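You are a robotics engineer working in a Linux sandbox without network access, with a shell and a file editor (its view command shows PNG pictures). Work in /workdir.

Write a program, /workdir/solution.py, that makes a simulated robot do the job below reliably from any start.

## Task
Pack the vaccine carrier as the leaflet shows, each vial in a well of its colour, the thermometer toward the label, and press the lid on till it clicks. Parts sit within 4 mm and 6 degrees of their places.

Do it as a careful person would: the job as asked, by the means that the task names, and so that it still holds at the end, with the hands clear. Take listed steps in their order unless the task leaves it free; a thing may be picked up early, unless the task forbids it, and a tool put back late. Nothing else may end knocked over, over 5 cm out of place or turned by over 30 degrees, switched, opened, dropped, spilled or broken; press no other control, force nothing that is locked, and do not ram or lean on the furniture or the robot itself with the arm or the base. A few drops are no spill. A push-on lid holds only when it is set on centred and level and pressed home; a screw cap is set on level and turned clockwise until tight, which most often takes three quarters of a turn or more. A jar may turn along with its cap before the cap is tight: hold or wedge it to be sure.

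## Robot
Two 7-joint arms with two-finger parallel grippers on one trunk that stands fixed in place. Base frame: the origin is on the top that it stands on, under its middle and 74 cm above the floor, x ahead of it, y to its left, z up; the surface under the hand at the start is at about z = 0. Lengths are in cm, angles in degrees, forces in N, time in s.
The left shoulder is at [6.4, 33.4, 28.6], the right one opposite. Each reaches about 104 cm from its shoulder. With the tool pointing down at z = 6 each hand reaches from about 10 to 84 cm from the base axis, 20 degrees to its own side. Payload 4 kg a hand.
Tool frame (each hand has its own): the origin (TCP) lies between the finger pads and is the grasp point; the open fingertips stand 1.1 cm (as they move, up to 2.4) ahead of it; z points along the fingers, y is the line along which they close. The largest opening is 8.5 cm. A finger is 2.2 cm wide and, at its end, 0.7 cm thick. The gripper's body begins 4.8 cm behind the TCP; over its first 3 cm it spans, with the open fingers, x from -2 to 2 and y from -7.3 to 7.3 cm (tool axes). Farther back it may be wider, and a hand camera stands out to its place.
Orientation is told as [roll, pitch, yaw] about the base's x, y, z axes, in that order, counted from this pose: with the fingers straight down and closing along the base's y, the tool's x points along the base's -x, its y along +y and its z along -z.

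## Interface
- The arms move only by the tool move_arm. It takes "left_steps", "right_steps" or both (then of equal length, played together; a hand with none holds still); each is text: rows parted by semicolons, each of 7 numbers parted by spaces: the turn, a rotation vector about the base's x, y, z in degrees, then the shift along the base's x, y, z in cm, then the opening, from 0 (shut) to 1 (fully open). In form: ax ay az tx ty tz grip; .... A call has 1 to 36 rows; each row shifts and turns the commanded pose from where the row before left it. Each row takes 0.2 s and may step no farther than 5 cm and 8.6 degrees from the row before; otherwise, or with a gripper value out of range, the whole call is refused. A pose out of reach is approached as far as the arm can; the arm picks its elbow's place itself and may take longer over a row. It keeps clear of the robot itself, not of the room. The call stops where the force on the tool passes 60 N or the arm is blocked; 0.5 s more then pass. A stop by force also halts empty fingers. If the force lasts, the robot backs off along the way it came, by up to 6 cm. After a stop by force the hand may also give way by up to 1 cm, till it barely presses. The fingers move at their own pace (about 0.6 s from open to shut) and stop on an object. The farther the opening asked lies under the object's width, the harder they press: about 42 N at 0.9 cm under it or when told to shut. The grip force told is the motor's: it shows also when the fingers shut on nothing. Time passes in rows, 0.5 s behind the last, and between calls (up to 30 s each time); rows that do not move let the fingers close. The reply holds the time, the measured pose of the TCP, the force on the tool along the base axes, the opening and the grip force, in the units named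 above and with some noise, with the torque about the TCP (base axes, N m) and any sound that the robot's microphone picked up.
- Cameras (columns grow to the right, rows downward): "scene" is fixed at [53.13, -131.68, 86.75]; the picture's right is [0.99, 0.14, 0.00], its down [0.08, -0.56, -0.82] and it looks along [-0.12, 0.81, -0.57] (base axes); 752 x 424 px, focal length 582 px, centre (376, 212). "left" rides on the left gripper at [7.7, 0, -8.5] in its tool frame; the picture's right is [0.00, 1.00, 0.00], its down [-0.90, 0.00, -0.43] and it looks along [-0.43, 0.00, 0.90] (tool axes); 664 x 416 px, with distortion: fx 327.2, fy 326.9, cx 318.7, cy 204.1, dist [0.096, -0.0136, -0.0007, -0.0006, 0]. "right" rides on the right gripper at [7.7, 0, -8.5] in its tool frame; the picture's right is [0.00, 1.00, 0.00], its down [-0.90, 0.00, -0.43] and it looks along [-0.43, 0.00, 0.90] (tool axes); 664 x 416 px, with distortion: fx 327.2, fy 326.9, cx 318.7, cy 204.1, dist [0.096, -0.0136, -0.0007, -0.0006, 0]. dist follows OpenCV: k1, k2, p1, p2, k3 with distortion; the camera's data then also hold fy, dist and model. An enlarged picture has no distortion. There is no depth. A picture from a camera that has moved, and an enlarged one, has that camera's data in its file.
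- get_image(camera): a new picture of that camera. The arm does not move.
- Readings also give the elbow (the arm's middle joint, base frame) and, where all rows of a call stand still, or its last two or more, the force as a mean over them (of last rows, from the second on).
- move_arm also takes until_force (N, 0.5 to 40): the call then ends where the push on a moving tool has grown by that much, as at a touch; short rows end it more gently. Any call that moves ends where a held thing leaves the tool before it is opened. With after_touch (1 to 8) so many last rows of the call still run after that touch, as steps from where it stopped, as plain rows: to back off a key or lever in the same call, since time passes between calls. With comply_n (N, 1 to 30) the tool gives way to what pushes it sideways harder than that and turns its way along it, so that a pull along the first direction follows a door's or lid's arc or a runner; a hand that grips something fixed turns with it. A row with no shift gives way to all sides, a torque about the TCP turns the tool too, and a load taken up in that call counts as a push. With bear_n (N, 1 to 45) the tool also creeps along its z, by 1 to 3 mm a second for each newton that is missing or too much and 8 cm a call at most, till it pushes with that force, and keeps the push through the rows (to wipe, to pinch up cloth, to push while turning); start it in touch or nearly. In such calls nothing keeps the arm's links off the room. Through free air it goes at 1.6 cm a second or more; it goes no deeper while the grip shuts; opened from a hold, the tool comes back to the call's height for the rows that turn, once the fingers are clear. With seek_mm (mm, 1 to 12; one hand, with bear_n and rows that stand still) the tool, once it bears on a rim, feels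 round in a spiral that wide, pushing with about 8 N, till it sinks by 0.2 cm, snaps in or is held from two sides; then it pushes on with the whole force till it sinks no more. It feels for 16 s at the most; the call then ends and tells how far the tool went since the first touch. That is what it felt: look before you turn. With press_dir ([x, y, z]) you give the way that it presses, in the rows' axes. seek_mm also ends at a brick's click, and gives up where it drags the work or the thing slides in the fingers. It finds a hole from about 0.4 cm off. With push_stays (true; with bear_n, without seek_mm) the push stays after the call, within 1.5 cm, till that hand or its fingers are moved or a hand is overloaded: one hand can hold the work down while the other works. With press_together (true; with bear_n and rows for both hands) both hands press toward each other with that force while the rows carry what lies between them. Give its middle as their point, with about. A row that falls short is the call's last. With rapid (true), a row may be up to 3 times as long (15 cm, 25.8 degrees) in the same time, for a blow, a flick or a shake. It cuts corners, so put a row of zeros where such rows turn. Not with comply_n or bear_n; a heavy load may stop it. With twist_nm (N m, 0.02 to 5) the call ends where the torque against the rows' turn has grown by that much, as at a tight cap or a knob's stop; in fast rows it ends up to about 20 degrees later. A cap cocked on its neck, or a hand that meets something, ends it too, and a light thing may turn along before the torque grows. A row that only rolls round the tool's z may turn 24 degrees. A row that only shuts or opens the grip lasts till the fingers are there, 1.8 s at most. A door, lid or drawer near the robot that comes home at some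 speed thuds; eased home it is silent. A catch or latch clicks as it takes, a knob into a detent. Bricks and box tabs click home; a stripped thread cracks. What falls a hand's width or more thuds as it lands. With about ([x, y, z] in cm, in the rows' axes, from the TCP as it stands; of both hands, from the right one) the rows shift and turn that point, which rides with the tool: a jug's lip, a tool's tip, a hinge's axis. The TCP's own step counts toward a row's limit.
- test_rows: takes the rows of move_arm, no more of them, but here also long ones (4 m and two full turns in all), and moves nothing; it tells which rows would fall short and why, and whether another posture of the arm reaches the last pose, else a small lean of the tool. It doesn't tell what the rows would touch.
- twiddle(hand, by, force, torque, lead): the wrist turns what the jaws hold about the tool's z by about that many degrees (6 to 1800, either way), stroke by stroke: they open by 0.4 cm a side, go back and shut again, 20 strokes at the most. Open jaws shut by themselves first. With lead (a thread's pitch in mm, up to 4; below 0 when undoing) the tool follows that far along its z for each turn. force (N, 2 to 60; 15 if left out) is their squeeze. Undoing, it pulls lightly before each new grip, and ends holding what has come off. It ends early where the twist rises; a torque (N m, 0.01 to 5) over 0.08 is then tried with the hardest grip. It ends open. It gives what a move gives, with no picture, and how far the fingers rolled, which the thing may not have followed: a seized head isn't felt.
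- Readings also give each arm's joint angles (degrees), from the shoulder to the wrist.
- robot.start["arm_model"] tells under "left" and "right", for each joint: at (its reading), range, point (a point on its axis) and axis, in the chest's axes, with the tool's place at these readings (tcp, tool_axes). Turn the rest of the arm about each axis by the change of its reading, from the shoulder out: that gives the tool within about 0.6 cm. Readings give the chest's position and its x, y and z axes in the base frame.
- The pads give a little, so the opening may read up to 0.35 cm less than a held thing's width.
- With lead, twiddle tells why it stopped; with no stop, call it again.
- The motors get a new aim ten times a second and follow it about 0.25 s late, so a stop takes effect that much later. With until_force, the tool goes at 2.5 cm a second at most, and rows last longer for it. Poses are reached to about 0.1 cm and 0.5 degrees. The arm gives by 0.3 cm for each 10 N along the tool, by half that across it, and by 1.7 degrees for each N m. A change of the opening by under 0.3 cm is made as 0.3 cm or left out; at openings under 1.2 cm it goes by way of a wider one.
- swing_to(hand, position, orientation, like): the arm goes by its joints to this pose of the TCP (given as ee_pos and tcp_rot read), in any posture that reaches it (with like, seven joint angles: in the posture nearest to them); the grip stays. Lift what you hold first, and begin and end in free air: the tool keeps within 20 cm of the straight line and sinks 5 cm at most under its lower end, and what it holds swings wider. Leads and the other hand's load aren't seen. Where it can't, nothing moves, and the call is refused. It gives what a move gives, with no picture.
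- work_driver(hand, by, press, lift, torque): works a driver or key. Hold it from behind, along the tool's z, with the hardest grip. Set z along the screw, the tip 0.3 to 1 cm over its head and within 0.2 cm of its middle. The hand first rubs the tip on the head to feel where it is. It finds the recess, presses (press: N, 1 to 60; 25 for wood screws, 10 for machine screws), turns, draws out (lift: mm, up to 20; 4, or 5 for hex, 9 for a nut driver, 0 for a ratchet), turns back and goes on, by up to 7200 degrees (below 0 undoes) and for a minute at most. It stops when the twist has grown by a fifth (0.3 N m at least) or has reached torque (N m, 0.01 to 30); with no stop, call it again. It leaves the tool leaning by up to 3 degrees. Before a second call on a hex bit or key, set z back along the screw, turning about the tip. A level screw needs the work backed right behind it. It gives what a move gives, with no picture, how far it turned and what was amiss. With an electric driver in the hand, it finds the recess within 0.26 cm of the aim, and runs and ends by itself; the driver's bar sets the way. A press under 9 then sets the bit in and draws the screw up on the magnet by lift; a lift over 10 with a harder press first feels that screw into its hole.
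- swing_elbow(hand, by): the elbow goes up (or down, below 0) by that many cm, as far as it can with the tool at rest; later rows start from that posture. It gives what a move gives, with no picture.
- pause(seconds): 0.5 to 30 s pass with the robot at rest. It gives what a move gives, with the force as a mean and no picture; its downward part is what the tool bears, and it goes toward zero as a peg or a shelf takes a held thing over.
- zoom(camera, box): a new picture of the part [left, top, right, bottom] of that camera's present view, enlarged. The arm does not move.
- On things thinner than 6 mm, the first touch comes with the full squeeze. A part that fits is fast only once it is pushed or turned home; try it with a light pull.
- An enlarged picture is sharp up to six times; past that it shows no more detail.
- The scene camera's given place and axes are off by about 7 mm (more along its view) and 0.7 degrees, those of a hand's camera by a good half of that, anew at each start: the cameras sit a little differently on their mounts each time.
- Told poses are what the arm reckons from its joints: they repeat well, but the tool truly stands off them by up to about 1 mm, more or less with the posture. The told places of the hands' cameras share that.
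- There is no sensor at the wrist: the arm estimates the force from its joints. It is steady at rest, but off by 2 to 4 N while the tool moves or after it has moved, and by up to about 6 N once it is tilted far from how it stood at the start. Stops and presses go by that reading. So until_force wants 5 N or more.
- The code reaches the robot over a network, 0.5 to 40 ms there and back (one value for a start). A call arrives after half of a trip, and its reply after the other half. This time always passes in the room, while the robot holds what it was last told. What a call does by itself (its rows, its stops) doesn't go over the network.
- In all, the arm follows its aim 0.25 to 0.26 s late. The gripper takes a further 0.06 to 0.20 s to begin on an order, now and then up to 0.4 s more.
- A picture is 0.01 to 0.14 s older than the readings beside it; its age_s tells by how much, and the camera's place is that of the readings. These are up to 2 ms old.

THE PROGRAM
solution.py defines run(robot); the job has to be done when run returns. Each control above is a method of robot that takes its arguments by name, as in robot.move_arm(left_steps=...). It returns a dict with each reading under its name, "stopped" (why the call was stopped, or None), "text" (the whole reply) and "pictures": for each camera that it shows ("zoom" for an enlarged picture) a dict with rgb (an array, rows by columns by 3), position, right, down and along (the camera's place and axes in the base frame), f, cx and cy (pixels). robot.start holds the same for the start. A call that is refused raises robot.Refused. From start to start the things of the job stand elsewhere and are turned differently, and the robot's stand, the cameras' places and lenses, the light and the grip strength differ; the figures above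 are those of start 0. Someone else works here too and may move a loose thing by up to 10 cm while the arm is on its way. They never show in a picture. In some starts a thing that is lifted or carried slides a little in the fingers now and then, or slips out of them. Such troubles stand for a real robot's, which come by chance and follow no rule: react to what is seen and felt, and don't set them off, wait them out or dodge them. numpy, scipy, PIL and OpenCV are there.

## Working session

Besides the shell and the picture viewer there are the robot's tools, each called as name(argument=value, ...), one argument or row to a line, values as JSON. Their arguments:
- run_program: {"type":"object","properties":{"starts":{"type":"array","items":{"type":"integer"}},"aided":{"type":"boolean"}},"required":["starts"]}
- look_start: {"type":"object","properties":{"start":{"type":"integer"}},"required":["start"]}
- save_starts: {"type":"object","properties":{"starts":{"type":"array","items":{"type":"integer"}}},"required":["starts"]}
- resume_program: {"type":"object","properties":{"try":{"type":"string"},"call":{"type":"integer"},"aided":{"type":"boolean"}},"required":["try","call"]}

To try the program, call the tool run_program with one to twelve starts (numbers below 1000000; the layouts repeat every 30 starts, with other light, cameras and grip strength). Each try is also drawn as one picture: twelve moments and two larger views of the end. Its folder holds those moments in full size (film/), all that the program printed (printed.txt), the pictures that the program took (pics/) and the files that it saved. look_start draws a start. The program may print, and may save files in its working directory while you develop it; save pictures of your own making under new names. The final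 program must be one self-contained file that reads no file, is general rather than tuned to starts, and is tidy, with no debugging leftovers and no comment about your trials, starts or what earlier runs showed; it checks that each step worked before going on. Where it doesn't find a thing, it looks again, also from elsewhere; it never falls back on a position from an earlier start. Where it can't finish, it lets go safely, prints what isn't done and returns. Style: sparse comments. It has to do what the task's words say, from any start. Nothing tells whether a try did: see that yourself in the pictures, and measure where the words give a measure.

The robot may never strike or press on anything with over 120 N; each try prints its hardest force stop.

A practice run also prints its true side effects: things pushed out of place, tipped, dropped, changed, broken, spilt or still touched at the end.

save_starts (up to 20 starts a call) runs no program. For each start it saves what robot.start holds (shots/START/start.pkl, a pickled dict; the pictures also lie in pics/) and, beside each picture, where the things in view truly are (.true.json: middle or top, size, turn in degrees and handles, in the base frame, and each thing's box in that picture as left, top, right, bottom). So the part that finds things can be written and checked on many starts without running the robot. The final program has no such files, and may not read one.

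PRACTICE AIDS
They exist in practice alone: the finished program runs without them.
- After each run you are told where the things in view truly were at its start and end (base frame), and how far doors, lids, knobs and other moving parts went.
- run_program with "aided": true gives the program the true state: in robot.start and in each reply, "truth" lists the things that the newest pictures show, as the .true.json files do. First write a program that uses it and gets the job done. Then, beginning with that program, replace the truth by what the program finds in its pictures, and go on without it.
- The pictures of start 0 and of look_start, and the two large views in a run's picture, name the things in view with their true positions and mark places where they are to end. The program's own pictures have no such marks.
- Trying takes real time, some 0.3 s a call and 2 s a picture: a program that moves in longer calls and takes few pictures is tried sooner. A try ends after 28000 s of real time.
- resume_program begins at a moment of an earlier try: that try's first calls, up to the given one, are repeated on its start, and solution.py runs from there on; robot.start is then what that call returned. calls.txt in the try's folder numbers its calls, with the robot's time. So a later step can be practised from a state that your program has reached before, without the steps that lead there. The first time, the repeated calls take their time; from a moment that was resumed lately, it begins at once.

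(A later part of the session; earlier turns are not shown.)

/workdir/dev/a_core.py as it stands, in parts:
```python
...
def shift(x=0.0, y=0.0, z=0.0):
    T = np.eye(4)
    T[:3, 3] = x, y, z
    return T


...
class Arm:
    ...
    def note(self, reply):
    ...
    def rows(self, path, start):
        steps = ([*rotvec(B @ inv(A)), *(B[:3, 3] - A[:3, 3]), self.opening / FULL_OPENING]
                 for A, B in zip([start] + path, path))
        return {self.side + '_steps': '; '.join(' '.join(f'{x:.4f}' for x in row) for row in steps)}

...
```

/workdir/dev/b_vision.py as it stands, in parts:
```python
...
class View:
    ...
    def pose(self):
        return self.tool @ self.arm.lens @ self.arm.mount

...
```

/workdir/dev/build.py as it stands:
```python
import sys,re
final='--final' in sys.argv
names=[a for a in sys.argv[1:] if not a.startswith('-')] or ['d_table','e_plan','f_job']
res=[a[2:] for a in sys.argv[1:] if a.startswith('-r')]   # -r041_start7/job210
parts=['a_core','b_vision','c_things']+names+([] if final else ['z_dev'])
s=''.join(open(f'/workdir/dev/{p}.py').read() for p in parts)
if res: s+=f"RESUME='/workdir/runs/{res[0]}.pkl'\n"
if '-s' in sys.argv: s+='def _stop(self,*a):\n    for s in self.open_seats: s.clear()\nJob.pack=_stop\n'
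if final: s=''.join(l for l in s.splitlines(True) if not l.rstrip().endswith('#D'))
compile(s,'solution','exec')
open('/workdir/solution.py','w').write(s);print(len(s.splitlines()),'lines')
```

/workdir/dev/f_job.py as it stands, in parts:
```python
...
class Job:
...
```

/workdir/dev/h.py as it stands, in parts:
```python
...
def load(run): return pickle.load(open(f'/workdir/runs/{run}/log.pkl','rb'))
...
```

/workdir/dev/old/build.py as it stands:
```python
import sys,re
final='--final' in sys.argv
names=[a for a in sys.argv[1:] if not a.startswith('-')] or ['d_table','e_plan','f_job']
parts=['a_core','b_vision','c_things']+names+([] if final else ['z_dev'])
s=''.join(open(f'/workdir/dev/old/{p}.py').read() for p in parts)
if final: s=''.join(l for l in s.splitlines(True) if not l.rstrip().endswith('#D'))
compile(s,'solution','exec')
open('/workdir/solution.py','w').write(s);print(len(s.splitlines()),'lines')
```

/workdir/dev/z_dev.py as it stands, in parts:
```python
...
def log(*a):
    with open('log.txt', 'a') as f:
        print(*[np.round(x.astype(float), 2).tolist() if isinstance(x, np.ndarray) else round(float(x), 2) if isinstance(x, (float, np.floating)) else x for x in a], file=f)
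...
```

run_program(
  starts=[125,101,79,127,128,129],
  aided=true,
)

```text
start 125: the program ran to its end; ended at 1056 s after 603 calls; force stops 0; side effects: none; picture: runs/060_start125/film.png
truly, at the start (base frame, cm): ice pack middle [50.2, -16.2, 5.2], turned 47.0 degrees; ice pack middle [47.5, 2.0, 4.8], turned 58.0 degrees; ice pack middle [59.0, -24.4, 5.2], turned 47.0 degrees; ice pack middle [61.7, -42.8, 4.8], turned -7.0 degrees; vial insert middle [20.1, 2.9, 3.6], turned -38.0 degrees; vaccine vial middle [8.6, 10.8, 2.5], turned 79.0 degrees; vaccine vial middle [26.4, -26.0, 2.5], turned 136.0 degrees; diluent vial middle [24.7, 12.0, 2.5], turned -164.0 degrees; diluent vial middle [38.3, 2.2, 2.5], turned 162.0 degrees; thermometer middle [11.9, 6.9, 3.4], turned 9.0 degrees; foam pad middle [47.3, -32.6, 1.7], turned -160.0 degrees; carrier lid middle [41.9, 20.0, 4.6], turned -55.0 degrees; leaflet middle [73.6, -11.6, 13.3], turned -51.0 degrees; vaccine carrier middle [31.5, -11.0, 4.9], turned -45.0 degrees; ice pack rack middle [56.8, -22.4, 1.3], turned -43.0 degrees
truly, at the end (base frame, cm): ice pack middle [36.3, -6.1, 6.8], turned 135.0 degrees; ice pack middle [36.3, -15.8, 6.8], turned 45.0 degrees; ice pack middle [26.6, -6.1, 6.8], turned -135.0 degrees; ice pack middle [26.6, -15.7, 6.8], turned 135.0 degrees; vial insert middle [31.6, -10.9, 5.6], turned -46.0 degrees; vaccine vial middle [31.6, -7.1, 4.9], turned 20.0 degrees; vaccine vial middle [27.7, -11.0, 4.9], turned -89.0 degrees; diluent vial middle [35.4, -11.0, 4.9], turned 15.0 degrees; diluent vial middle [31.5, -14.8, 4.9], turned -170.0 degrees; thermometer middle [29.4, -13.1, 5.8], turned 44.0 degrees; foam pad middle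 [31.2, -10.8, 11.4], turned -135.0 degrees; carrier lid middle [31.5, -11.0, 13.3], turned 135.0 degrees; vaccine carrier middle [31.5, -11.0, 4.9], turned -45.0 degrees; ice pack rack middle [56.8, -22.4, 1.3], turned -43.0 degrees
Setback: cycle.
Setback: cycle.
The carrier is packed and its lid has clicked shut.

start 101: the program ran to its end; ended at 977 s after 570 calls; force stops 0; side effects: none; picture: runs/060_start101/film.png
truly, at the start (base frame, cm): ice pack middle [46.3, -26.7, 5.2], turned 38.0 degrees; ice pack middle [49.9, -31.4, 5.2], turned 38.0 degrees; ice pack middle [60.3, -53.7, 4.8], turned -146.0 degrees; ice pack middle [57.2, -40.9, 5.2], turned 38.0 degrees; vial insert middle [13.0, -7.5, 3.6], turned -47.0 degrees; vaccine vial middle [48.6, -14.3, 2.5], turned -19.0 degrees; vaccine vial middle [27.2, 20.7, 2.5], turned 151.0 degrees; diluent vial middle [8.0, 1.3, 2.5], turned -159.0 degrees; diluent vial middle [26.8, 3.7, 2.5], turned 46.0 degrees; thermometer middle [17.4, 4.4, 3.4], turned 45.0 degrees; foam pad middle [30.3, -45.6, 1.7], turned -79.0 degrees; carrier lid middle [41.1, 10.0, 4.6], turned -51.0 degrees; ice pack rack middle [51.8, -33.8, 1.3], turned -52.0 degrees; vaccine carrier middle [31.5, -18.0, 4.9], turned -45.0 degrees; leaflet middle [77.4, -23.7, 13.3], turned -53.0 degrees
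truly, at the end (base frame, cm): ice pack middle [26.7, -13.1, 6.8], turned 45.0 degrees; ice pack middle [26.7, -23.0, 6.8], turned -45.0 degrees; vaccine vial middle [27.6, -18.0, 4.9], turned -80.0 degrees; carrier lid middle [31.5, -18.0, 13.3], turned 135.0 degrees; vaccine carrier middle [31.5, -18.0, 4.9], turned -45.0 degrees; ice pack rack middle [51.7, -33.8, 1.3], turned -52.0 degrees
Setback: cycle.
Setback: the foam pad slipped out of the fingers.
The carrier is packed and its lid has clicked shut.

start 79: the program ran to its end; ended at 1274 s after 745 calls; force stops 0; side effects: none; picture: runs/060_start79/film.png
truly, at the start (base frame, cm): ice pack middle [53.2, -19.2, 5.2], turned 50.0 degrees; ice pack middle [59.9, 3.8, 4.8], turned 18.0 degrees; ice pack middle [54.7, -43.9, 4.8], turned -152.0 degrees; ice pack middle [72.7, -44.7, 4.8], turned 74.0 degrees; vial insert middle [14.3, -6.0, 3.6], turned -44.0 degrees; vaccine vial middle [29.1, 4.2, 2.5], turned 4.0 degrees; vaccine vial middle [24.0, 17.1, 2.5], turned -92.0 degrees; diluent vial middle [20.0, -18.7, 2.5], turned 142.0 degrees; diluent vial middle [14.3, 12.2, 2.5], turned 170.0 degrees; thermometer middle [19.2, 10.7, 3.4], turned 36.0 degrees; foam pad middle [42.9, -34.8, 1.7], turned -31.0 degrees; carrier lid middle [45.9, 12.4, 4.6], turned -43.0 degrees; vaccine carrier middle [35.0, -14.5, 4.9], turned -45.0 degrees; ice pack rack middle [60.1, -24.9, 1.3], turned -40.0 degrees
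truly, at the end (base frame, cm): ice pack middle [39.9, -19.3, 6.8], turned 45.0 degrees; ice pack middle [30.2, -19.3, 6.8], turned 135.0 degrees; ice pack middle [39.8, -9.6, 6.8], turned -45.0 degrees; ice pack middle [30.3, -9.7, 6.8], turned 45.0 degrees; vial insert middle [35.1, -14.6, 5.6], turned -44.0 degrees; vaccine vial middle [31.2, -14.7, 4.9], turned -72.0 degrees; vaccine vial middle [35.1, -10.8, 4.9], turned -180.0 degrees; diluent vial middle [38.8, -14.6, 4.9], turned 102.0 degrees; diluent vial middle [35.1, -18.4, 4.9], turned -79.0 degrees; thermometer middle [32.9, -16.9, 5.8], turned -134.0 degrees; foam pad middle [35.0, -14.6, 11.4], turned -135.0 degrees; carrier lid middle [35.0, -14.5, 13.3], turned 135.0 degrees; vaccine carrier middle [35.0, -14.5, 4.9], turned -45.0 degrees; ice pack rack middle [60.1, -24.9, 1.3], turned -40.0 degrees
Setback: the vial insert is not where it was.
Setback: the diluent vial does not go into its place.
Setback: cycle.
Setback: cycle.
Setback: the lid slipped out of the fingers.
The carrier is packed and its lid has clicked shut.

start 127: the program ran to its end; ended at 1644 s after 741 calls; force stops 0; side effects: none; picture: runs/060_start127/film.png
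truly, at the start (base frame, cm): ice pack middle [50.1, -22.8, 5.2], turned 42.0 degrees; ice pack middle [67.8, -44.9, 4.8], turned -60.0 degrees; ice pack middle [58.2, -31.7, 5.2], turned 42.0 degrees; ice pack middle [60.1, -49.3, 4.8], turned 155.0 degrees; vial insert middle [13.0, -4.2, 3.6], turned 123.0 degrees; vaccine vial middle [24.7, 14.8, 2.5], turned 180.0 degrees; vaccine vial middle [53.2, -3.3, 2.5], turned -169.0 degrees; diluent vial middle [13.5, -29.4, 2.5], turned -42.0 degrees; diluent vial middle [33.5, 22.1, 2.5], turned -4.0 degrees; thermometer middle [17.4, 12.9, 3.4], turned -4.0 degrees; foam pad middle [41.5, -40.4, 1.7], turned 85.0 degrees; carrier lid middle [42.7, 9.2, 4.6], turned -43.0 degrees; ice pack rack middle [56.1, -29.5, 1.3], turned -48.0 degrees; vaccine carrier middle [31.5, -18.0, 4.9], turned -45.0 degrees; leaflet middle [73.6, -18.6, 13.3], turned -51.0 degrees
truly, at the end (base frame, cm): ice pack middle [36.4, -22.8, 6.8], turned 45.0 degrees; ice pack middle [26.6, -22.8, 6.8], turned 135.0 degrees; ice pack middle [36.3, -13.2, 6.8], turned -45.0 degrees; ice pack middle [26.7, -13.1, 6.8], turned -135.0 degrees; vial insert middle [31.4, -18.0, 5.6], turned -45.0 degrees; vaccine vial middle [27.5, -17.9, 4.9], turned 34.0 degrees; diluent vial middle [13.5, -29.4, 2.5], turned -42.0 degrees; diluent vial middle [31.5, -21.8, 4.9], turned -97.0 degrees; thermometer middle [17.4, 12.9, 3.4], turned -4.0 degrees; foam pad middle [41.5, -40.4, 1.7], turned 85.0 degrees; carrier lid middle [42.7, 9.2, 4.6], turned -43.0 degrees; vaccine carrier middle [31.5, -18.0, 4.9], turned -45.0 degrees; ice pack rack middle [56.3, -28.9, 1.3], turned -46.0 degrees
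Setback: the ice pack slipped out of the fingers.
Setback: the ice pack slipped out of the fingers.
Setback: an ice pack lay on its side.
Setback: an ice pack lay on its side.
Setback: an ice pack lay on its side.
Setback: an ice pack lay on its side.
Setback: an ice pack lay on its side.
Setback: an ice pack lay on its side.
Setback: an ice pack lay on its side.
Setback: an ice pack lay on its side.
Setback: the right arm was stopped: fell short.
Setback: the right arm was stopped: fell short.
Setback: the right arm was stopped: fell short.
Setback: the right arm was stopped: fell short.
Setback: the right arm was stopped: fell short.
Setback: the right arm was stopped: fell short.
Setback: the right arm was stopped: fell short.
Setback: the right arm was stopped: fell short.
Setback: the right arm was stopped: fell short.
Setback: the right arm was stopped: fell short.
Setback: the right arm was stopped: fell short.
Setback: the right arm was stopped: fell short.
Setback: the right arm was stopped: fell short.
Giving up. Not packed: diluent vial, thermometer, foam pad, lid

start 128: the program ran to its end; ended at 1036 s after 601 calls; force stops 0; side effects: none; picture: runs/060_start128/film.png
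truly, at the start (base frame, cm): ice pack middle [54.9, -0.3, 4.8], turned 66.0 degrees; ice pack middle [54.1, -26.5, 5.2], turned 48.0 degrees; ice pack middle [51.2, -46.8, 4.8], turned 119.0 degrees; ice pack middle [69.4, -48.9, 4.8], turned -7.0 degrees; vial insert middle [12.5, -7.7, 3.6], turned -31.0 degrees; vaccine vial middle [48.9, -8.5, 2.5], turned -157.0 degrees; vaccine vial middle [10.4, 9.4, 2.5], turned -164.0 degrees; diluent vial middle [51.5, 6.4, 2.5], turned 45.0 degrees; diluent vial middle [40.7, -3.8, 2.5], turned 68.0 degrees; thermometer middle [19.6, 6.8, 3.4], turned -10.0 degrees; foam pad middle [34.1, -44.2, 1.7], turned -62.0 degrees; carrier lid middle [38.1, 17.6, 4.6], turned 134.0 degrees; vaccine carrier middle [31.5, -18.0, 4.9], turned -45.0 degrees; ice pack rack middle [56.3, -28.5, 1.3], turned -42.0 degrees; leaflet middle [74.1, -19.3, 13.3], turned -52.0 degrees
truly, at the end (base frame, cm): ice pack middle [26.7, -13.2, 6.8], turned -135.0 degrees; ice pack middle [36.3, -22.9, 6.8], turned -135.0 degrees; ice pack middle [26.6, -22.8, 6.8], turned 135.0 degrees; vaccine vial middle [27.6, -18.1, 4.9], turned 56.0 degrees; diluent vial middle [31.4, -21.9, 4.9], turned 0.0 degrees; diluent vial middle [35.3, -18.2, 4.9], turned 159.0 degrees; carrier lid middle [31.5, -18.0, 13.3], turned -45.0 degrees; vaccine carrier middle [31.5, -18.0, 4.9], turned -45.0 degrees; ice pack rack middle [56.3, -28.5, 1.3], turned -42.0 degrees
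Setback: cycle.
Setback: cycle.
Setback: the lid is not where it was.
The carrier is packed and its lid has clicked shut.

start 129: the program ran to its end; ended at 1053 s after 599 calls; force stops 0; side effects: none; picture: runs/060_start129/film.png
truly, at the start (base frame, cm): ice pack middle [50.5, -1.3, 4.8], turned 174.0 degrees; ice pack middle [44.0, -50.4, 4.8], turned 89.0 degrees; ice pack middle [58.7, -31.6, 5.2], turned 46.0 degrees; ice pack middle [65.3, -48.5, 4.8], turned -149.0 degrees; vial insert middle [11.7, -6.2, 3.6], turned -45.0 degrees; vaccine vial middle [46.9, -8.3, 2.5], turned -54.0 degrees; vaccine vial middle [24.2, 4.7, 2.5], turned -88.0 degrees; diluent vial middle [11.9, 16.5, 2.5], turned -103.0 degrees; diluent vial middle [22.8, -30.4, 2.5], turned -30.0 degrees; thermometer middle [8.2, 7.6, 3.4], turned 17.0 degrees; foam pad middle [38.0, -37.7, 1.7], turned 128.0 degrees; carrier lid middle [37.2, 14.7, 4.6], turned 143.0 degrees; vaccine carrier middle [31.5, -18.0, 4.9], turned -45.0 degrees; ice pack rack middle [56.6, -29.5, 1.3], turned -44.0 degrees
truly, at the end (base frame, cm): ice pack middle [26.7, -13.1, 6.8], turned 45.0 degrees; ice pack middle [36.3, -13.1, 6.8], turned 135.0 degrees; ice pack middle [36.3, -22.9, 6.8], turned -135.0 degrees; ice pack middle [26.7, -22.8, 6.8], turned -45.0 degrees; vial insert middle [31.6, -17.9, 5.6], turned -44.0 degrees; vaccine vial middle [27.7, -17.9, 4.9], turned -159.0 degrees; vaccine vial middle [31.5, -14.1, 4.9], turned 3.0 degrees; diluent vial middle [31.7, -21.7, 4.9], turned -12.0 degrees; diluent vial middle [35.4, -17.8, 4.9], turned 100.0 degrees; foam pad middle [31.5, -18.1, 11.4], turned 45.0 degrees; carrier lid middle [31.5,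 -18.0, 13.3], turned -45.0 degrees; vaccine carrier middle [31.5, -18.0, 4.9], turned -45.0 degrees; ice pack rack middle [56.6, -29.5, 1.3], turned -44.0 degrees
Setback: cycle.
Setback: cycle.
The carrier is packed and its lid has clicked shut.
```

```bash
cd /workdir/runs; for d in 060_*; do echo "#### $d"; awk '/== plan foam/{f=1} /== plan lid/{f=0} f' $d/log.txt | grep -E "TRUTH|in hand|SETBACK" | cut -c1-120; done
```

```text
#### 060_start101
   in hand [0.01, 0.0, -0.01] [0.0, -0.06, -0.02] 0.93 [179.0] w 1.36 e[-0.03,-0.15,-0.06,-0.1]
TRUTH [-0.21, 0.07, 0.0] 0
SETBACK cycle 
   in hand [0.02, 0.03, -0.02] [0.0, -0.1, -0.08] 0.67 [213.0] w 1.32 e[0.04,-0.03,-0.11,-0.0]
TRUTH [-0.14, 0.0, 0.0] 0
SETBACK the foam pad slipped out of the fingers 
   in hand [-0.11, 0.03, 0.06] [0.0, -0.45, -0.07] 0.82 [213.0] w 1.32 e[0.12,-0.0,-0.01,-0.2]
TRUTH [-0.0, -0.14, 0.0] 0
#### 060_start125
   in hand [0.02, -0.02, 0.15] [-0.0, -0.12, -0.04] 0.73 [219.0] w 1.32 e[0.01,-0.11,0.09,-0.1]
TRUTH [-0.07, 0.07, 0.0] 0
SETBACK cycle 
   in hand [0.02, -0.01, 0.08] [-0.0, -0.66, -0.03] 0.75 [220.0] w 1.36 e[-0.08,-0.13,-0.03,-0.1]
TRUTH [-0.14, -0.0, 0.0] 0
SETBACK cycle 
   in hand [0.02, -0.0, 0.14] [-0.0, -0.27, -0.01] 0.74 [220.0] w 1.32 e[0.0,-0.06,0.08,0.0]
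TRUTH [-0.35, -0.07, 0.0] 0
#### 060_start127
#### 060_start128
   in hand [0.01, 0.01, 0.14] [0.0, -0.47, 0.06] 0.96 [223.0] w 1.4 e[-0.02,-0.06,0.07,-0.1]
TRUTH [-0.07, -0.07, 0.0] 0
SETBACK cycle 
   in hand [-0.01, -0.0, 0.09] [-0.0, -0.75, -0.23] 0.94 [218.0] w 1.36 e[0.02,-0.0,0.07,-0.2]
TRUTH [-0.21, -0.07, 0.0] 0
SETBACK cycle 
   in hand [0.01, -0.03, -0.08] [-0.0, -0.02, -0.1] 0.86 [222.0] w 1.4 e[0.0,-0.05,-0.13,0.0]
TRUTH [0.0, 0.0, 0.0] 0
#### 060_start129
   in hand [0.01, -0.05, -0.22] [-0.01, 0.04, -0.02] 0.7 [225.0] w 1.36 e[0.04,0.04,-0.29,0.0]
TRUTH [0.0, -0.14, 0.0] 0
SETBACK cycle 
   in hand [0.08, -0.02, -1.71] [-0.0, -0.64, 0.19] 0.67 [220.0] w 1.36 e[0.01,-0.01,-0.29,0.2]
TRUTH [0.28, 0.0, 0.0] 0
SETBACK cycle 
   in hand [-0.0, 0.03, -1.16] [0.0, -0.12, 0.02] 0.68 [225.0] w 1.36 e[0.07,-0.02,-0.09,0.0]
TRUTH [0.07, -0.07, 0.0] 0
#### 060_start79
   in hand [0.01, 0.01, -0.22] [0.0, 0.11, 0.07] 0.68 [223.0] w 1.41 e[-0.07,0.11,-0.3,0.2]
TRUTH [-0.07, 0.07, 0.0] 0
SETBACK cycle 
   in hand [0.0, 0.05, -0.35] [0.01, 0.09, -0.45] 0.64 [219.0] w 1.41 e[-0.12,0.16,-0.41,0.5]
TRUTH [0.0, 0.0, 0.0] 0
SETBACK cycle 
   in hand [0.01, -0.01, -0.13] [-0.0, 0.08, -0.01] 0.64 [222.0] w 1.41 e[-0.12,0.11,-0.18,-0.2]
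TRUTH [-0.07, 0.07, 0.0] 0
```

```bash
cd /workdir/runs; grep -E "^== |SETBACK|short|dragged|dropped|stock" 060_start127/log.txt | cut -c1-230 | head -70; sed -n 175,326p ../dev/a_core.py
```

```text
stock [('lid', 42.8, 9.2, 4.6, 0), ('ice ', 50.2, -22.8, 5.3, 0), ('ice ', 60.1, -49.4, 4.8, 0), ('ice ', 67.9, -44.9, 4.8, 0), ('ice ', 58.2, -31.7, 5.3, 0), ('vial', 13.0, -4.2, 3.6, 0), ('foam', 41.5, -40.4, 1.6, 0), ('ther', 1
== plan ice pack [50.16, -22.79, 0.52] right 5.45 0 lean 0 0.0 tilt 0.0 
== plan ice pack [67.87, -44.94, -0.01] right 5.45 0 lean 0 0.0 tilt 0.0 
   dropped at [67.96, -45.04, 19.63] 0.0 24.9
SETBACK the ice pack slipped out of the fingers 
stock [('lid', 42.8, 9.2, 4.6, 0), ('ice ', 60.0, -49.3, 4.9, 0), ('ice ', 58.1, -31.7, 5.3, 0), ('ice ', 73.5, -41.7, 1.5, 90), ('vial', 13.0, -4.2, 3.6, 0), ('foam', 41.5, -40.4, 1.6, 0), ('ther', 17.5, 12.8, 3.4, 0), ('vacc', 5
== plan ice pack [58.09, -31.71, 0.56] right 5.45 0 lean 0 0.0 tilt 0.0 
== plan ice pack [60.03, -49.32, 0.12] right 4.71 0 lean 12 0.0 tilt 0.0 
   dropped at [59.73, -49.21, 17.3] 0.0 22.6
SETBACK the ice pack slipped out of the fingers 
stock [('lid', 42.8, 9.2, 4.6, 0), ('ice ', 60.0, -44.0, 2.9, 70), ('ice ', 73.6, -41.7, 1.4, 90), ('vial', 13.0, -4.2, 3.6, 0), ('foam', 41.4, -40.4, 1.6, 0), ('ther', 17.5, 12.8, 3.4, 0), ('vacc', 53.2, -3.4, 2.5, 0), ('vacc', 2
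== right pack [73.56, -41.68, 1.44] 90.17 drag
   dragged [71.67, -48.76, 3.79] [71.21, -48.8, 3.87] [1.6, 1.2, 15.9]
SETBACK an ice pack lay on its side 
stock [('lid', 42.8, 9.2, 4.6, 0), ('ice ', 72.0, -48.6, 1.5, 89), ('ice ', 60.1, -44.0, 2.9, 70), ('vial', 13.0, -4.2, 3.6, 0), ('foam', 41.5, -40.4, 1.6, 0), ('ther', 17.5, 12.9, 3.4, 0), ('vacc', 53.2, -3.4, 2.5, 0), ('vacc', 2
== right pack [71.98, -48.58, 1.49] 89.9 drag
   dragged [71.62, -49.98, 3.85] [71.37, -49.95, 3.86] [2.1, 2.3, 10.4]
SETBACK an ice pack lay on its side 
stock [('lid', 42.8, 9.2, 4.6, 0), ('ice ', 60.0, -44.0, 2.9, 70), ('ice ', 71.8, -49.9, 1.5, 90), ('vial', 13.0, -4.2, 3.6, 0), ('foam', 41.5, -40.4, 1.6, 0), ('ther', 17.4, 12.9, 3.4, 0), ('vacc', 53.2, -3.4, 2.5, 0), ('vacc', 2
== right pack [71.76, -49.92, 1.48] 90.1 drag
   dragged [69.78, -52.07, 3.77] [69.15, -52.03, 3.86] [5.9, 0.3, 12.5]
SETBACK an ice pack lay on its side 
stock [('lid', 42.8, 9.2, 4.6, 0), ('ice ', 60.1, -44.0, 2.9, 70), ('ice ', 70.1, -51.5, 1.5, 90), ('vial', 12.9, -4.2, 3.6, 0), ('foam', 41.5, -40.4, 1.6, 0), ('ther', 17.5, 12.9, 3.4, 0), ('vacc', 53.2, -3.4, 2.5, 0), ('vacc', 2
== right pack [60.06, -43.99, 2.93] 70.46 drag
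   dragged [56.03, -45.14, 3.84] [56.01, -45.24, 5.9] [-0.2, -0.4, 1.9]
SETBACK an ice pack lay on its side 
stock [('lid', 42.8, 9.2, 4.6, 0), ('ice ', 59.0, -45.2, 1.5, 90), ('ice ', 70.1, -51.5, 1.5, 90), ('vial', 13.0, -4.2, 3.6, 0), ('foam', 41.5, -40.4, 1.6, 0), ('ther', 17.5, 12.8, 3.4, 0), ('vacc', 53.2, -3.4, 2.5, 0), ('vacc', 2
== right pack [70.14, -51.51, 1.48] 90.19 tip_up
SETBACK an ice pack lay on its side 
stock [('lid', 42.8, 9.2, 4.6, 0), ('ice ', 66.3, -57.4, 4.9, 0), ('ice ', 59.0, -45.2, 1.5, 90), ('vial', 13.0, -4.2, 3.6, 0), ('foam', 41.5, -40.4, 1.6, 0), ('ther', 17.5, 12.8, 3.4, 0), ('vacc', 53.2, -3.4, 2.5, 0), ('vacc', 24
== plan ice pack [66.31, -57.38, 0.1] right 4.64 0 lean 22 0.0 tilt 0.0 
SETBACK an ice pack lay on its side 
stock [('lid', 42.8, 9.2, 4.6, 0), ('ice ', 59.0, -45.2, 1.5, 89), ('vial', 13.0, -4.2, 3.6, 0), ('foam', 41.5, -40.4, 1.6, 0), ('ther', 17.5, 12.8, 3.4, 0), ('vacc', 53.2, -3.4, 2.5, 0), ('vacc', 24.7, 14.8, 2.5, 0), ('dilu', 13.
== right pack [59.0, -45.19, 1.55] 89.83 drag
   dragged [58.31, -47.76, 3.81] [57.89, -47.98, 3.9] [2.0, 3.5, 11.8]
SETBACK an ice pack lay on its side 
stock [('lid', 42.8, 9.2, 4.6, 0), ('ice ', 58.5, -47.6, 1.5, 90), ('vial', 13.0, -4.2, 3.6, 0), ('foam', 41.5, -40.4, 1.6, 0), ('ther', 17.5, 12.9, 3.4, 0), ('vacc', 53.2, -3.4, 2.5, 0), ('vacc', 24.7, 14.8, 2.5, 0), ('dilu', 33.
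== right pack [58.51, -47.57, 1.48] 90.25 tip_up
SETBACK an ice pack lay on its side 
stock [('lid', 42.8, 9.2, 4.6, 0), ('ice ', 55.9, -54.2, 5.0, 0), ('vial', 13.0, -4.2, 3.6, 0), ('foam', 41.5, -40.4, 1.6, 0), ('ther', 17.4, 12.9, 3.4, 0), ('vacc', 53.2, -3.4, 2.5, 0), ('vacc', 24.7, 14.8, 2.5, 0), ('dilu', 13.5
== plan ice pack [55.9, -54.23, 0.21] right 5.31 0 lean 0 0.0 tilt 0.0 
== plan vial insert [12.97, -4.19, 0.0] right 5.98 0 lean 12 0.0 tilt 0.0 
== plan diluent vial [33.52, 22.12, 0.0] right 4.71 0 lean 27 0.0 tilt 0.0 
== plan vaccine vial [24.7, 14.85, 0.0] right 4.65 0 lean 27 0.0 tilt 0.0 
== plan vaccine vial [53.15, -3.38, 0.0] right 2.07 0 lean -19 0.0 tilt 0.0 
== plan diluent vial [13.54, -29.42, 0.0] right -3.37 0 lean -38 0.0 tilt 0.0 STAGE
   short 3.76 0.29 [14.41, -29.67, 9.44] [14.4, -29.66, 5.68] [-7.0, 31.0, -5.0, 139.0, -7.0, 47.0, -6.0] [-2.0, 39.0, 141.0, 39.0, 180.0]
SETBACK the right arm was stopped: fell short 
stock [('lid', 42.8, 9.2, 4.6, 0), ('foam', 41.5, -40.4, 1.6, 0), ('ther', 17.5, 12.9, 3.4, 0), ('dilu', 13.6, -29.4, 2.5, 0)] 1 1
== plan diluent vial [13.57, -29.45, 0.0] right -6.35 1 lean -38 0.0 tilt 0.0 STAGE
   short 2.38 0.44 [14.35, -29.61, 8.06] [14.37, -29.64, 5.68] [-6.0, 33.0, -3.0, 140.0, -8.0, 44.0, -4.0] [-2.0, 39.0, 141.0, 39.0, 180.0]
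SETBACK the right arm was stopped: fell short 
   short 18.31 0.0 [14.37, -29.62, 8.14] [23.21, -31.97, 24.0] [-6.0, 33.0, -3.0, 140.0, -8.0, 44.0, -4.0] [-5.0, 16.0, 115.0, 87.0, 173.0]
SETBACK the right arm was stopped: fell short 
stock [('lid', 42.8, 9.2, 4.6, 0), ('foam', 41.5, -40.4, 1.6, 0), ('ther', 17.4, 12.9, 3.4, 0), ('dilu', 13.5, -29.4, 2.5, 0)] 1 1
== plan diluent vial [13.51, -29.44, 0.0] right -9.51 2 lean -38 0.0 tilt 0.0 STAGE
   short 3.39 0.4 [14.4, -29.59, 9.07] [14.39, -29.65, 5.68] [-5.0, 31.0, -2.0, 140.0, -8.0, 47.0, -4.0] [-2.0, 39.0, 141.0, 39.0, 180.0]
SETBACK the right arm was stopped: fell short 
   short 17.45 0.0 [14.41, -29.61, 9.16] [23.29, -31.93, 24.0] [-5.0, 31.0, -2.0, 140.0, -8.0, 47.0, -4.0] [-5.0, 16.0, 115.0, 87.0, 173.0]
SETBACK the right arm was stopped: fell short 
   short 17.37 0.0 [14.42, -29.6, 9.26] [23.3, -31.95, 24.0] [-5.0, 31.0, -2.0, 140.0, -8.0, 47.0, -4.0] [-5.0, 16.0, 115.0, 87.0, 173.0]
SETBACK the right arm was stopped: fell short 
   short 17.37 0.0 [14.42, -29.6, 9.26] [23.31, -31.94, 24.0] [-5.0, 31.0, -2.0, 140.0, -8.0, 47.0, -4.0] [-5.0, 16.0, 115.0, 87.0, 173.0]
SETBACK the right arm was stopped: fell short 
   short 17.37 0.0 [14.42, -29.6, 9.26] [23.31, -31.94, 24.0] [-5.0, 31.0, -2.0, 140.0, -8.0, 47.0, -4.0] [-5.0, 16.0, 115.0, 87.0, 173.0]
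SETBACK the right arm was stopped: fell short 
   short 17.37 0.0 [14.42, -29.6, 9.26] [23.31, -31.94, 24.0] [-5.0, 31.0, -2.0, 140.0, -8.0, 47.0, -4.0] [-5.0, 16.0, 115.0, 87.0, 173.0]
SETBACK the right arm was stopped: fell short 
   short 17.37 0.0 [14.42, -29.6, 9.26] [23.31, -31.94, 24.0] [-5.0, 31.0, -2.0, 140.0, -8.0, 47.0, -4.0] [-5.0, 16.0, 115.0, 87.0, 173.0]
SETBACK the right arm was stopped: fell short 
    pace, nearest = (d * d).sum(2), -(q * d).sum(2)
    root = np.sqrt(np.maximum(nearest ** 2 - pace * ((q * q).sum(2) - corner ** 2), 0))
    enter = np.where(rounded, np.maximum(enter, (nearest - root) / pace), enter)
    leave = np.where(rounded, np.minimum(leave, (nearest + root) / pace), leave)
    return np.where((enter < leave) & (leave > 0), enter, np.inf)


# ---------------------------------------------------------------- the robot

FULL_OPENING = 8.5
UPPER_ARM, FOREARM, WRIST = 42.08, 31.43, 30.95
MAST = [cylinder(5.0, 0, 7.5), block(19, 5.4, 7.5, 11, x=-2.7),
        cylinder(2.4, 0, 66).moved(shift(z=10) @ turn(y=-15)), block(14, 16, 76, 94, x=-13)]
HAND_BODY = np.vstack([b.skin(2.0) for b in (
    cylinder(3.8, -14, -6.5), cylinder(4.8, -36, -14), block(4, 3.6, -11.5, -7.2, x=8.4),
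    block(5, 9, -19, -15, x=6.5), block(3, 4, -14, -8, x=-4.6))])


def tip_depth(opening):
    """How far the fingertips stand ahead of the TCP."""
    return 1.1 + np.sqrt(5.75 ** 2 - (opening / 2 - 0.565) ** 2) - 4.4


def finger_outline(opening):
    """Rows of half width, distance from the middle and depth along the back of a finger."""
    tip, pad = tip_depth(opening), opening / 2
    return np.array([[1.1, pad, tip], [1.1, pad + 0.7, tip], [1.1, pad + 0.8, tip - 1.8], [1.3, pad + 1.6, tip - 3.7],
                     [1.3, pad + 3.0, tip - 4.6], [0.9, 6.1 + 0.14 * opening, -6.5], [0.9, 6.1 + 0.14 * opening, -8.5]])


def finger_hulls(opening):
    """Convex pieces that cover the fingers as the hand's camera sees them."""
    tip, pad = tip_depth(opening), opening / 2
    outline = finger_outline(opening)
    pieces = [outline[:4], [*outline[3:6] + [0.5, 0, 0], [1.95, pad, tip - 3.9], [1.95, 0.8, -6.5]]]
    pieces[0] = [*pieces[0], [1.1, pad, tip - 3.9]]
    return [np.vstack([np.multiply(piece, [sx, sy, 1]) for sx in (1, -1)]) for piece in pieces for sy in (1, -1)]


@lru_cache
def hand_points(opening):
    outline = finger_outline(opening)
    t = np.linspace(0, len(outline) - 1, 3 * len(outline) - 2)
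    back = np.column_stack([np.interp(t, np.arange(len(outline)), c) for c in outline.T])
    link = np.linspace([1.95, opening / 2 + 1.2, tip_depth(opening) - 4.0], [1.95, 2.0, -7.7], 4)
    quarter = np.vstack([back, link, back * [0, 1, 1]])
    return np.vstack([quarter * [sx, sy, 1] for sx in (1, -1) for sy in (1, -1)] + [HAND_BODY])


def camera_pose(picture):
    T = shift(*picture['position'])
    T[:3, :3] = Rotation.from_matrix(np.transpose([picture[k] for k in ('right', 'down', 'along')])).as_matrix()
    return T


def straight(A, B, step=4.5, twist=8.0):
    gap, angle = apart(A, B)
    count = max(1, int(np.ceil(max(gap / step, angle / twist))))
    w, path = rotvec(B @ inv(A)), []
    for t in np.linspace(0, 1, count + 1)[1:]:
        T = turn(*(w * t)) @ A
        T[:3, 3] = A[:3, 3] + t * (B[:3, 3] - A[:3, 3])
        path.append(T)
    return path


class Arm:
    def __init__(self, robot, side):
        self.robot, self.side = robot, side
        self.sign = 1 if side == 'right' else -1
        self.shoulder = np.add(robot.start['chest position'], robot.start['arm_model'][side]['point'][1])
        x, y, z = self.shoulder
        self.base = [cylinder(5.2, 0, z - 8, x, y), cylinder(7.0, z - 8, z + 42, x, y)]
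        self.opening = FULL_OPENING
        self.mount, self.calibrated, self.table_colour = np.eye(4), False, None
        self.heard, self.dropped, self.failed_grasps = '', False, []
        self.note(robot.start)
        self.lens = inv(self.pose) @ camera_pose(robot.start['pictures'][side])

    def note(self, reply):
        key = self.side + '_'
        self.pose = shift(*reply[key + 'ee_pos']) @ DOWN
        self.pose[:3, :3] = Rotation.from_euler('xyz', reply[key + 'tcp_rot'], degrees=True).as_matrix() @ DOWN[:3, :3]
        self.joints = np.array(reply[key + 'joint angles'])
        self.force = np.array(reply[key + 'contact_force'])
        self.width, self.squeeze = reply[key + 'grip_width'], reply[key + 'grasp_force']
        self.heard += reply['text']
        self.elbows = getattr(self, 'elbows', []) + [reply[key + 'elbow']]  #D
        self.dropped |= 'left the tool' in (reply['stopped'] or '')
        return reply['stopped']

    def posture(self, T):
        """Bearing of the wrist, shoulder, elbow and wrist bend and wrist roll with the elbow up; None beyond reach."""
        d = T[:3, 3] - WRIST * T[:3, 2] - self.shoulder
        span = np.linalg.norm(d)
        if not UPPER_ARM - FOREARM + 1 < span < UPPER_ARM + FOREARM:
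            return None
        elbow = 180 - included_angle(UPPER_ARM, FOREARM, span)
        lift = np.degrees(np.arccos(d[2] / span)) - included_angle(UPPER_ARM, span, FOREARM)
        M = inv(turn(z=heading(d)) @ turn(y=lift + elbow)) @ T
        return heading(d), lift, elbow, tilt_of(M), -heading([-M[2, 0], M[2, 1]]) % 360

    def slack(self, T):
        """Degrees by which the tightest joint stays clear of its stop."""
        posture = self.posture(T)
        if posture is None:
            return -90.0
        _, _, elbow, bend, roll = posture
        return min(145 - elbow, elbow - 12, 117 - bend, bend - 10, 162 - abs(roll - 180))

    def route(self, A, B, turning=None):
        """Poses from A to B that keep the wrist within its range and away from the shoulder.
        `turning` confines the hand's turn to that stretch of the way."""
        ends = []
        for T in (A, B):
            d = T[:3, 3] - WRIST * T[:3, 2] - self.shoulder
            bearing, posture = heading(d), self.posture(T)
            roll = posture[4] if posture else (yaw_of(T) - bearing) % 360
            if T is self.pose:
                roll += 360 * round((180 + self.sign * self.joints[6] - roll) / 360)
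            yaw = bearing + roll + wrap(yaw_of(T) - bearing - roll)
            ends.append((d, bearing, yaw, rotvec(turn(z=-yaw) @ T @ DOWN)))
        (d0, a0, yaw0, w0), (d1, a1, yaw1, w1) = ends
        r0, r1 = np.hypot(*d0[:2]), np.hypot(*d1[:2])

        def along(t):
            if abs(a1 - a0) > 80:
                bearing, radius = a0 + t * (a1 - a0), r0 + t * (r1 - r0)
            else:
                d = d0 + t * (d1 - d0)
                bearing, radius = heading(d), max(np.hypot(*d[:2]), min(r0, r1))
            s = np.interp(t, turning, (0, 1)) if turning else t
            yaw = yaw0 + s * (yaw1 - yaw0) if turning else bearing + (yaw0 - a0) * (1 - s) + (yaw1 - a1) * s
            T = turn(z=yaw) @ turn(*(w0 + s * (w1 - w0))) @ DOWN
            T[:3, 3] = self.shoulder + radius * turn(z=bearing)[:3, 0] + WRIST * T[:3, 2]
            T[2, 3] = A[2, 3] + t * (B[2, 3] - A[2, 3])
            return T

        t = np.linspace(0, 1, 25)
        coarse = [along(x) for x in t]
        cost = np.cumsum([0] + [max(*np.divide(apart(P, Q), (4.0, 7.5)), 1e-6) for P, Q in zip(coarse, coarse[1:])])
        return [along(x) for x in np.interp(np.linspace(0, cost[-1], int(cost[-1]) + 2)[1:], cost, t)]

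    def rows(self, path, start):
        steps = ([*rotvec(B @ inv(A)), *(B[:3, 3] - A[:3, 3]), self.opening / FULL_OPENING]
                 for A, B in zip([start] + path, path))
        return {self.side + '_steps': '; '.join(' '.join(f'{x:.4f}' for x in row) for row in steps)}

    def play(self, path, start, **guards):
        """Plays the poses in one call and returns why the arm was stopped, if it was."""
        return self.note(self.robot.move_arm(**self.rows(path, start), **guards))
```

```bash
cd /workdir/runs; awk '/== plan diluent vial \[13.54/{f=1} f' 060_start127/log.txt | grep -vE "views_from|carrier|found|way " | head -24 | cut -c1-170; grep -B1 "== plan diluent vial \[13.54" 060_start127/log.txt; ls 060_start127/*.pkl | tr '\n' ' '; sed -n 366,385p ../dev/a_core.py; cd ../dev; python3 -c "
import pickle,glob
s=pickle.load(open(glob.glob('/workdir/shots/*/start.pkl')[0],'rb'));print(s['arm_model']['right']['range'])"
```

```text
== plan diluent vial [13.54, -29.42, 0.0] right -3.37 0 lean -38 0.0 tilt 0.0 STAGE
  #207 sight cpu 544.05 call 652 [-7.0, 17.0, -0.0]
   sight 0.01 0.0 0.93 [29.0] e[0.06,-0.02,-0.0]
  #208 sight cpu 544.13 call 654 [-5.0, 30.0, -2.0]
   sight 0.11 0.0 0.87 [55.0] e[-0.06,-0.0,0.0]
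   short 3.76 0.29 [14.41, -29.67, 9.44] [14.4, -29.66, 5.68] [-7.0, 31.0, -5.0, 139.0, -7.0, 47.0, -6.0] [-2.0, 39.0, 141.0, 39.0, 180.0]
SETBACK the right arm was stopped: fell short 
  #209 work cpu 544.22 call 659 [-7.0, 31.0, -5.0]
stock [('lid', 42.8, 9.2, 4.6, 0), ('foam', 41.5, -40.4, 1.6, 0), ('ther', 17.5, 12.9, 3.4, 0), ('dilu', 13.6, -29.4, 2.5, 0)] 1 1
-- snapshot 677
== plan diluent vial [13.57, -29.45, 0.0] right -6.35 1 lean -38 0.0 tilt 0.0 STAGE
  #218 sight cpu 560.12 call 683 [-6.0, 17.0, 1.0]
   sight 0.01 0.0 0.9 [29.0] e[0.08,-0.04,-0.0]
  #219 sight cpu 560.21 call 685 [-6.0, 31.0, -3.0]
   sight 0.18 0.0 0.86 [56.0] e[-0.09,0.01,0.0]
   short 2.38 0.44 [14.35, -29.61, 8.06] [14.37, -29.64, 5.68] [-6.0, 33.0, -3.0, 140.0, -8.0, 44.0, -4.0] [-2.0, 39.0, 141.0, 39.0, 180.0]
SETBACK the right arm was stopped: fell short 
  #220 work cpu 560.3 call 690 [-6.0, 33.0, -3.0]
   short 18.31 0.0 [14.37, -29.62, 8.14] [23.21, -31.97, 24.0] [-6.0, 33.0, -3.0, 140.0, -8.0, 44.0, -4.0] [-5.0, 16.0, 115.0, 87.0, 173.0]
SETBACK the right arm was stopped: fell short 
  #221 work cpu 560.36 call 692 [-6.0, 33.0, -3.0]
stock [('lid', 42.8, 9.2, 4.6, 0), ('foam', 41.5, -40.4, 1.6, 0), ('ther', 17.4, 12.9, 3.4, 0), ('dilu', 13.5, -29.4, 2.5, 0)] 1 1
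-- snapshot 709
== plan diluent vial [13.51, -29.44, 0.0] right -9.51 2 lean -38 0.0 tilt 0.0 STAGE
-- snapshot 647
== plan diluent vial [13.54, -29.42, 0.0] right -3.37 0 lean -38 0.0 tilt 0.0 STAGE
060_start127/job105.pkl 060_start127/job138.pkl 060_start127/job186.pkl 060_start127/job225.pkl 060_start127/job267.pkl 060_start127/job310.pkl 060_start127/job349.pkl 060_start127/job35.pkl 060_start127/job388.pkl 060_start127/job416.pkl 060_start127/job443.pkl 060_start127/job475.pkl 060_start127/job503.pkl 060_start127/job533.pkl 060_start127/job561.pkl 060_start127/job589.pkl 060_start127/job619.pkl 060_start127/job647.pkl 060_start127/job65.pkl 060_start127/job677.pkl 060_start127/job709.pkl 060_start127/log.pkl 
    def polar(self, bearing, radius, height, roll=180.0, outward=0.0):
        """The pose with the wrist at this bearing and radius and the fingers tipped outward."""
        T = turn(z=bearing) @ turn(y=-outward) @ tool(roll)
        wrist = [*self.shoulder[:2], height + WRIST] + radius * turn(z=bearing)[:3, 0]
        return shift(*(wrist + WRIST * T[:3, 2])) @ T

    def failures_at(self, grasp):
        return sum(np.less(apart(grasp, failed), (2, 20)).all() for failed in self.failed_grasps)

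    def look(self):
        return View(self.robot.get_image(camera=self.side)['pictures'][self.side], self)

    def reaches(self, path):
        with suppress(self.robot.Refused):
            return 'every row is in reach' in self.robot.test_rows(**self.rows(path, self.pose))['text']
        return False
[[-175.0, 175.0], [-126.0, 126.0], [-175.0, 175.0], [2.0, 145.0], [-175.0, 175.0], [-117.0, 117.0], [-175.0, 175.0]]
```

```bash
cd /workdir/dev; cat > t_exp10.py <<'E'

def work(self):
    arm = self.right; r = arm.robot; arm.note(r.pause(seconds=0.5)); arm.opening = arm.width
    log(arm.pose[:3, 3], arm.joints)
    P = arm.pose
    for name, T in (('up', shift(z=2) @ P), ('down', shift(z=-2) @ P), ('back', P @ shift(z=-2)), ('out', shift(2) @ P), ('upout', shift(1, 0, 1) @ P)):
        log(name, r.test_rows(**arm.rows([T], P))['text'][:400])
    rep = r.move_arm(**arm.rows([shift(z=2) @ P], P)); arm.note(rep); log('MOVE up', rep['stopped'], rep['text'][:600], arm.pose[:3, 3], arm.joints); P = arm.pose
    rep = r.move_arm(**arm.rows([P @ shift(z=-2)], P)); arm.note(rep); log('MOVE back', rep['stopped'], rep['text'][:300], arm.pose[:3, 3], arm.joints); P = arm.pose
    rep = r.move_arm(**arm.rows([shift(z=2) @ P], P)); arm.note(rep); log('MOVE up', rep['stopped'], rep['text'][:300], arm.pose[:3, 3], arm.joints); P = arm.pose
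Job.work = work
E
python3 build.py d_table e_plan f_job t_exp10 -r060_start127/job709; awk '/snapshot 709/{f=1} f' ../runs/060_start127/log.txt | grep -E "#" | head -5
```

```text
1913 lines
  #230 sight cpu 573.37 call 715 [-7.0, 17.0, -0.0]
  #231 sight cpu 573.46 call 717 [-6.0, 30.0, -2.0]
  #232 work cpu 573.55 call 722 [-5.0, 31.0, -2.0]
  #233 work cpu 573.61 call 724 [-5.0, 31.0, -2.0]
  #234 work cpu 573.66 call 726 [-5.0, 31.0, -2.0]
```

resume_program(
  try="060_start127",
  call=726,
  aided=true,
)

```text
start 127: the program ran to its end; ended at 1641 s after 9 calls; force stops 0; side effects: none; picture: runs/061_start127/film.png
truly, at the start (base frame, cm): ice pack middle [50.1, -22.8, 5.2], turned 42.0 degrees; ice pack middle [67.8, -44.9, 4.8], turned -60.0 degrees; ice pack middle [58.2, -31.7, 5.2], turned 42.0 degrees; ice pack middle [60.1, -49.3, 4.8], turned 155.0 degrees; vial insert middle [13.0, -4.2, 3.6], turned 123.0 degrees; vaccine vial middle [24.7, 14.8, 2.5], turned 180.0 degrees; vaccine vial middle [53.2, -3.3, 2.5], turned -169.0 degrees; diluent vial middle [13.5, -29.4, 2.5], turned -42.0 degrees; diluent vial middle [33.5, 22.1, 2.5], turned -4.0 degrees; thermometer middle [17.4, 12.9, 3.4], turned -4.0 degrees; foam pad middle [41.5, -40.4, 1.7], turned 85.0 degrees; carrier lid middle [42.7, 9.2, 4.6], turned -43.0 degrees; ice pack rack middle [56.1, -29.5, 1.3], turned -48.0 degrees; vaccine carrier middle [31.5, -18.0, 4.9], turned -45.0 degrees; leaflet middle [73.6, -18.6, 13.3], turned -51.0 degrees
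truly, at the end (base frame, cm): ice pack middle [36.4, -22.8, 6.8], turned 45.0 degrees; ice pack middle [26.6, -22.8, 6.8], turned 135.0 degrees; ice pack middle [36.3, -13.2, 6.8], turned -45.0 degrees; ice pack middle [26.7, -13.1, 6.8], turned -135.0 degrees; vial insert middle [31.4, -18.0, 5.6], turned -45.0 degrees; vaccine vial middle [27.5, -17.9, 4.9], turned 34.0 degrees; diluent vial middle [13.5, -29.4, 2.5], turned -42.0 degrees; diluent vial middle [31.5, -21.8, 4.9], turned -97.0 degrees; thermometer middle [17.4, 12.9, 3.4], turned -4.0 degrees; foam pad middle [41.5, -40.4, 1.7], turned 85.0 degrees; carrier lid middle [42.7, 9.2, 4.6], turned -43.0 degrees; vaccine carrier middle [31.5, -18.0, 4.9], turned -45.0 degrees; ice pack rack middle [56.3, -28.9, 1.3], turned -46.0 degrees
The carrier is packed and its lid has clicked shut.
```

```bash
cat /workdir/runs/061_start127/log.txt
```

```text
[14.42, -29.61, 9.28] [-5.1, 30.9, -2.2, 139.5, -8.5, 47.1, -4.0]
up right hand would fall short: row 1 (row 1: the arm would meet the robot's body; short by 2.0 cm and 0.0 degrees; another posture of the arm reaches the last pose)
down right hand would fall short: row 1 (row 1: the arm would meet the robot's body; short by 2.0 cm and 0.0 degrees; another posture of the arm reaches the last pose)
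back every row is in reach
out every row is in reach
upout every row is in reach
MOVE up None clock: 1639.3
left_ee_pos: [33.93, -6.24, 88.54]
left_tcp_rot: [-0.7, 79.8, 124.2]
left_contact_force: [-2.3, 2.2, -3.7]
left_wrist_torque: [-0.75, -0.42, 0.36]
left_grip_width: 8.53
left_grasp_force: 0.1
left_joint angles: [44.6, -4.1, -6.8, 45.7, -4.3, 58.7, 2.5]
left_elbow: [4.19, 35.59, 70.51]
right_ee_pos: [14.42, -29.61, 9.28]
right_tcp_rot: [-0.1, -37.8, 165.4]
right_contact_force: [2.2, 0.0, 1.9]
right_wrist_torque: [0.22, 0.26, 0.24]
right_grip_width: 3.93
right_grasp_force: 0.0
right_joint angles: [-5.1, 30.9, -2.2, 139.5, -8.5, 47.1, -4.0]
right_elbow: [27.5, -35.4, 64.69]
right han [14.42, -29.61, 9.28] [-5.1, 30.9, -2.2, 139.5, -8.5, 47.1, -4.0]
MOVE back None clock: 1640.0
left_ee_pos: [33.93, -6.25, 88.54]
left_tcp_rot: [-0.7, 79.8, 124.2]
left_contact_force: [-2.3, 2.2, -3.7]
left_wrist_torque: [-0.74, -0.4, 0.37]
left_grip_width: 8.53
left_grasp_force: 0.0
left_joint angles: [44.6, -4.1, -6.8, 45.7, -4.3, 58.7, 2.5]
left_elbow: [4.19, 35.59, 70.51]
ri [15.6, -29.96, 10.89] [-5.3, 28.1, -1.8, 136.8, -7.7, 52.5, -4.4]
MOVE up None clock: 1640.7
left_ee_pos: [33.93, -6.25, 88.54]
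left_tcp_rot: [-0.7, 79.8, 124.2]
left_contact_force: [-2.3, 2.2, -3.6]
left_wrist_torque: [-0.74, -0.4, 0.37]
left_grip_width: 8.53
left_grasp_force: 0.1
left_joint angles: [44.6, -4.1, -6.8, 45.7, -4.3, 58.7, 2.5]
left_elbow: [4.19, 35.59, 70.51]
ri [15.57, -29.96, 12.91] [-5.4, 24.4, -1.7, 135.8, -7.4, 57.3, -5.0]
```

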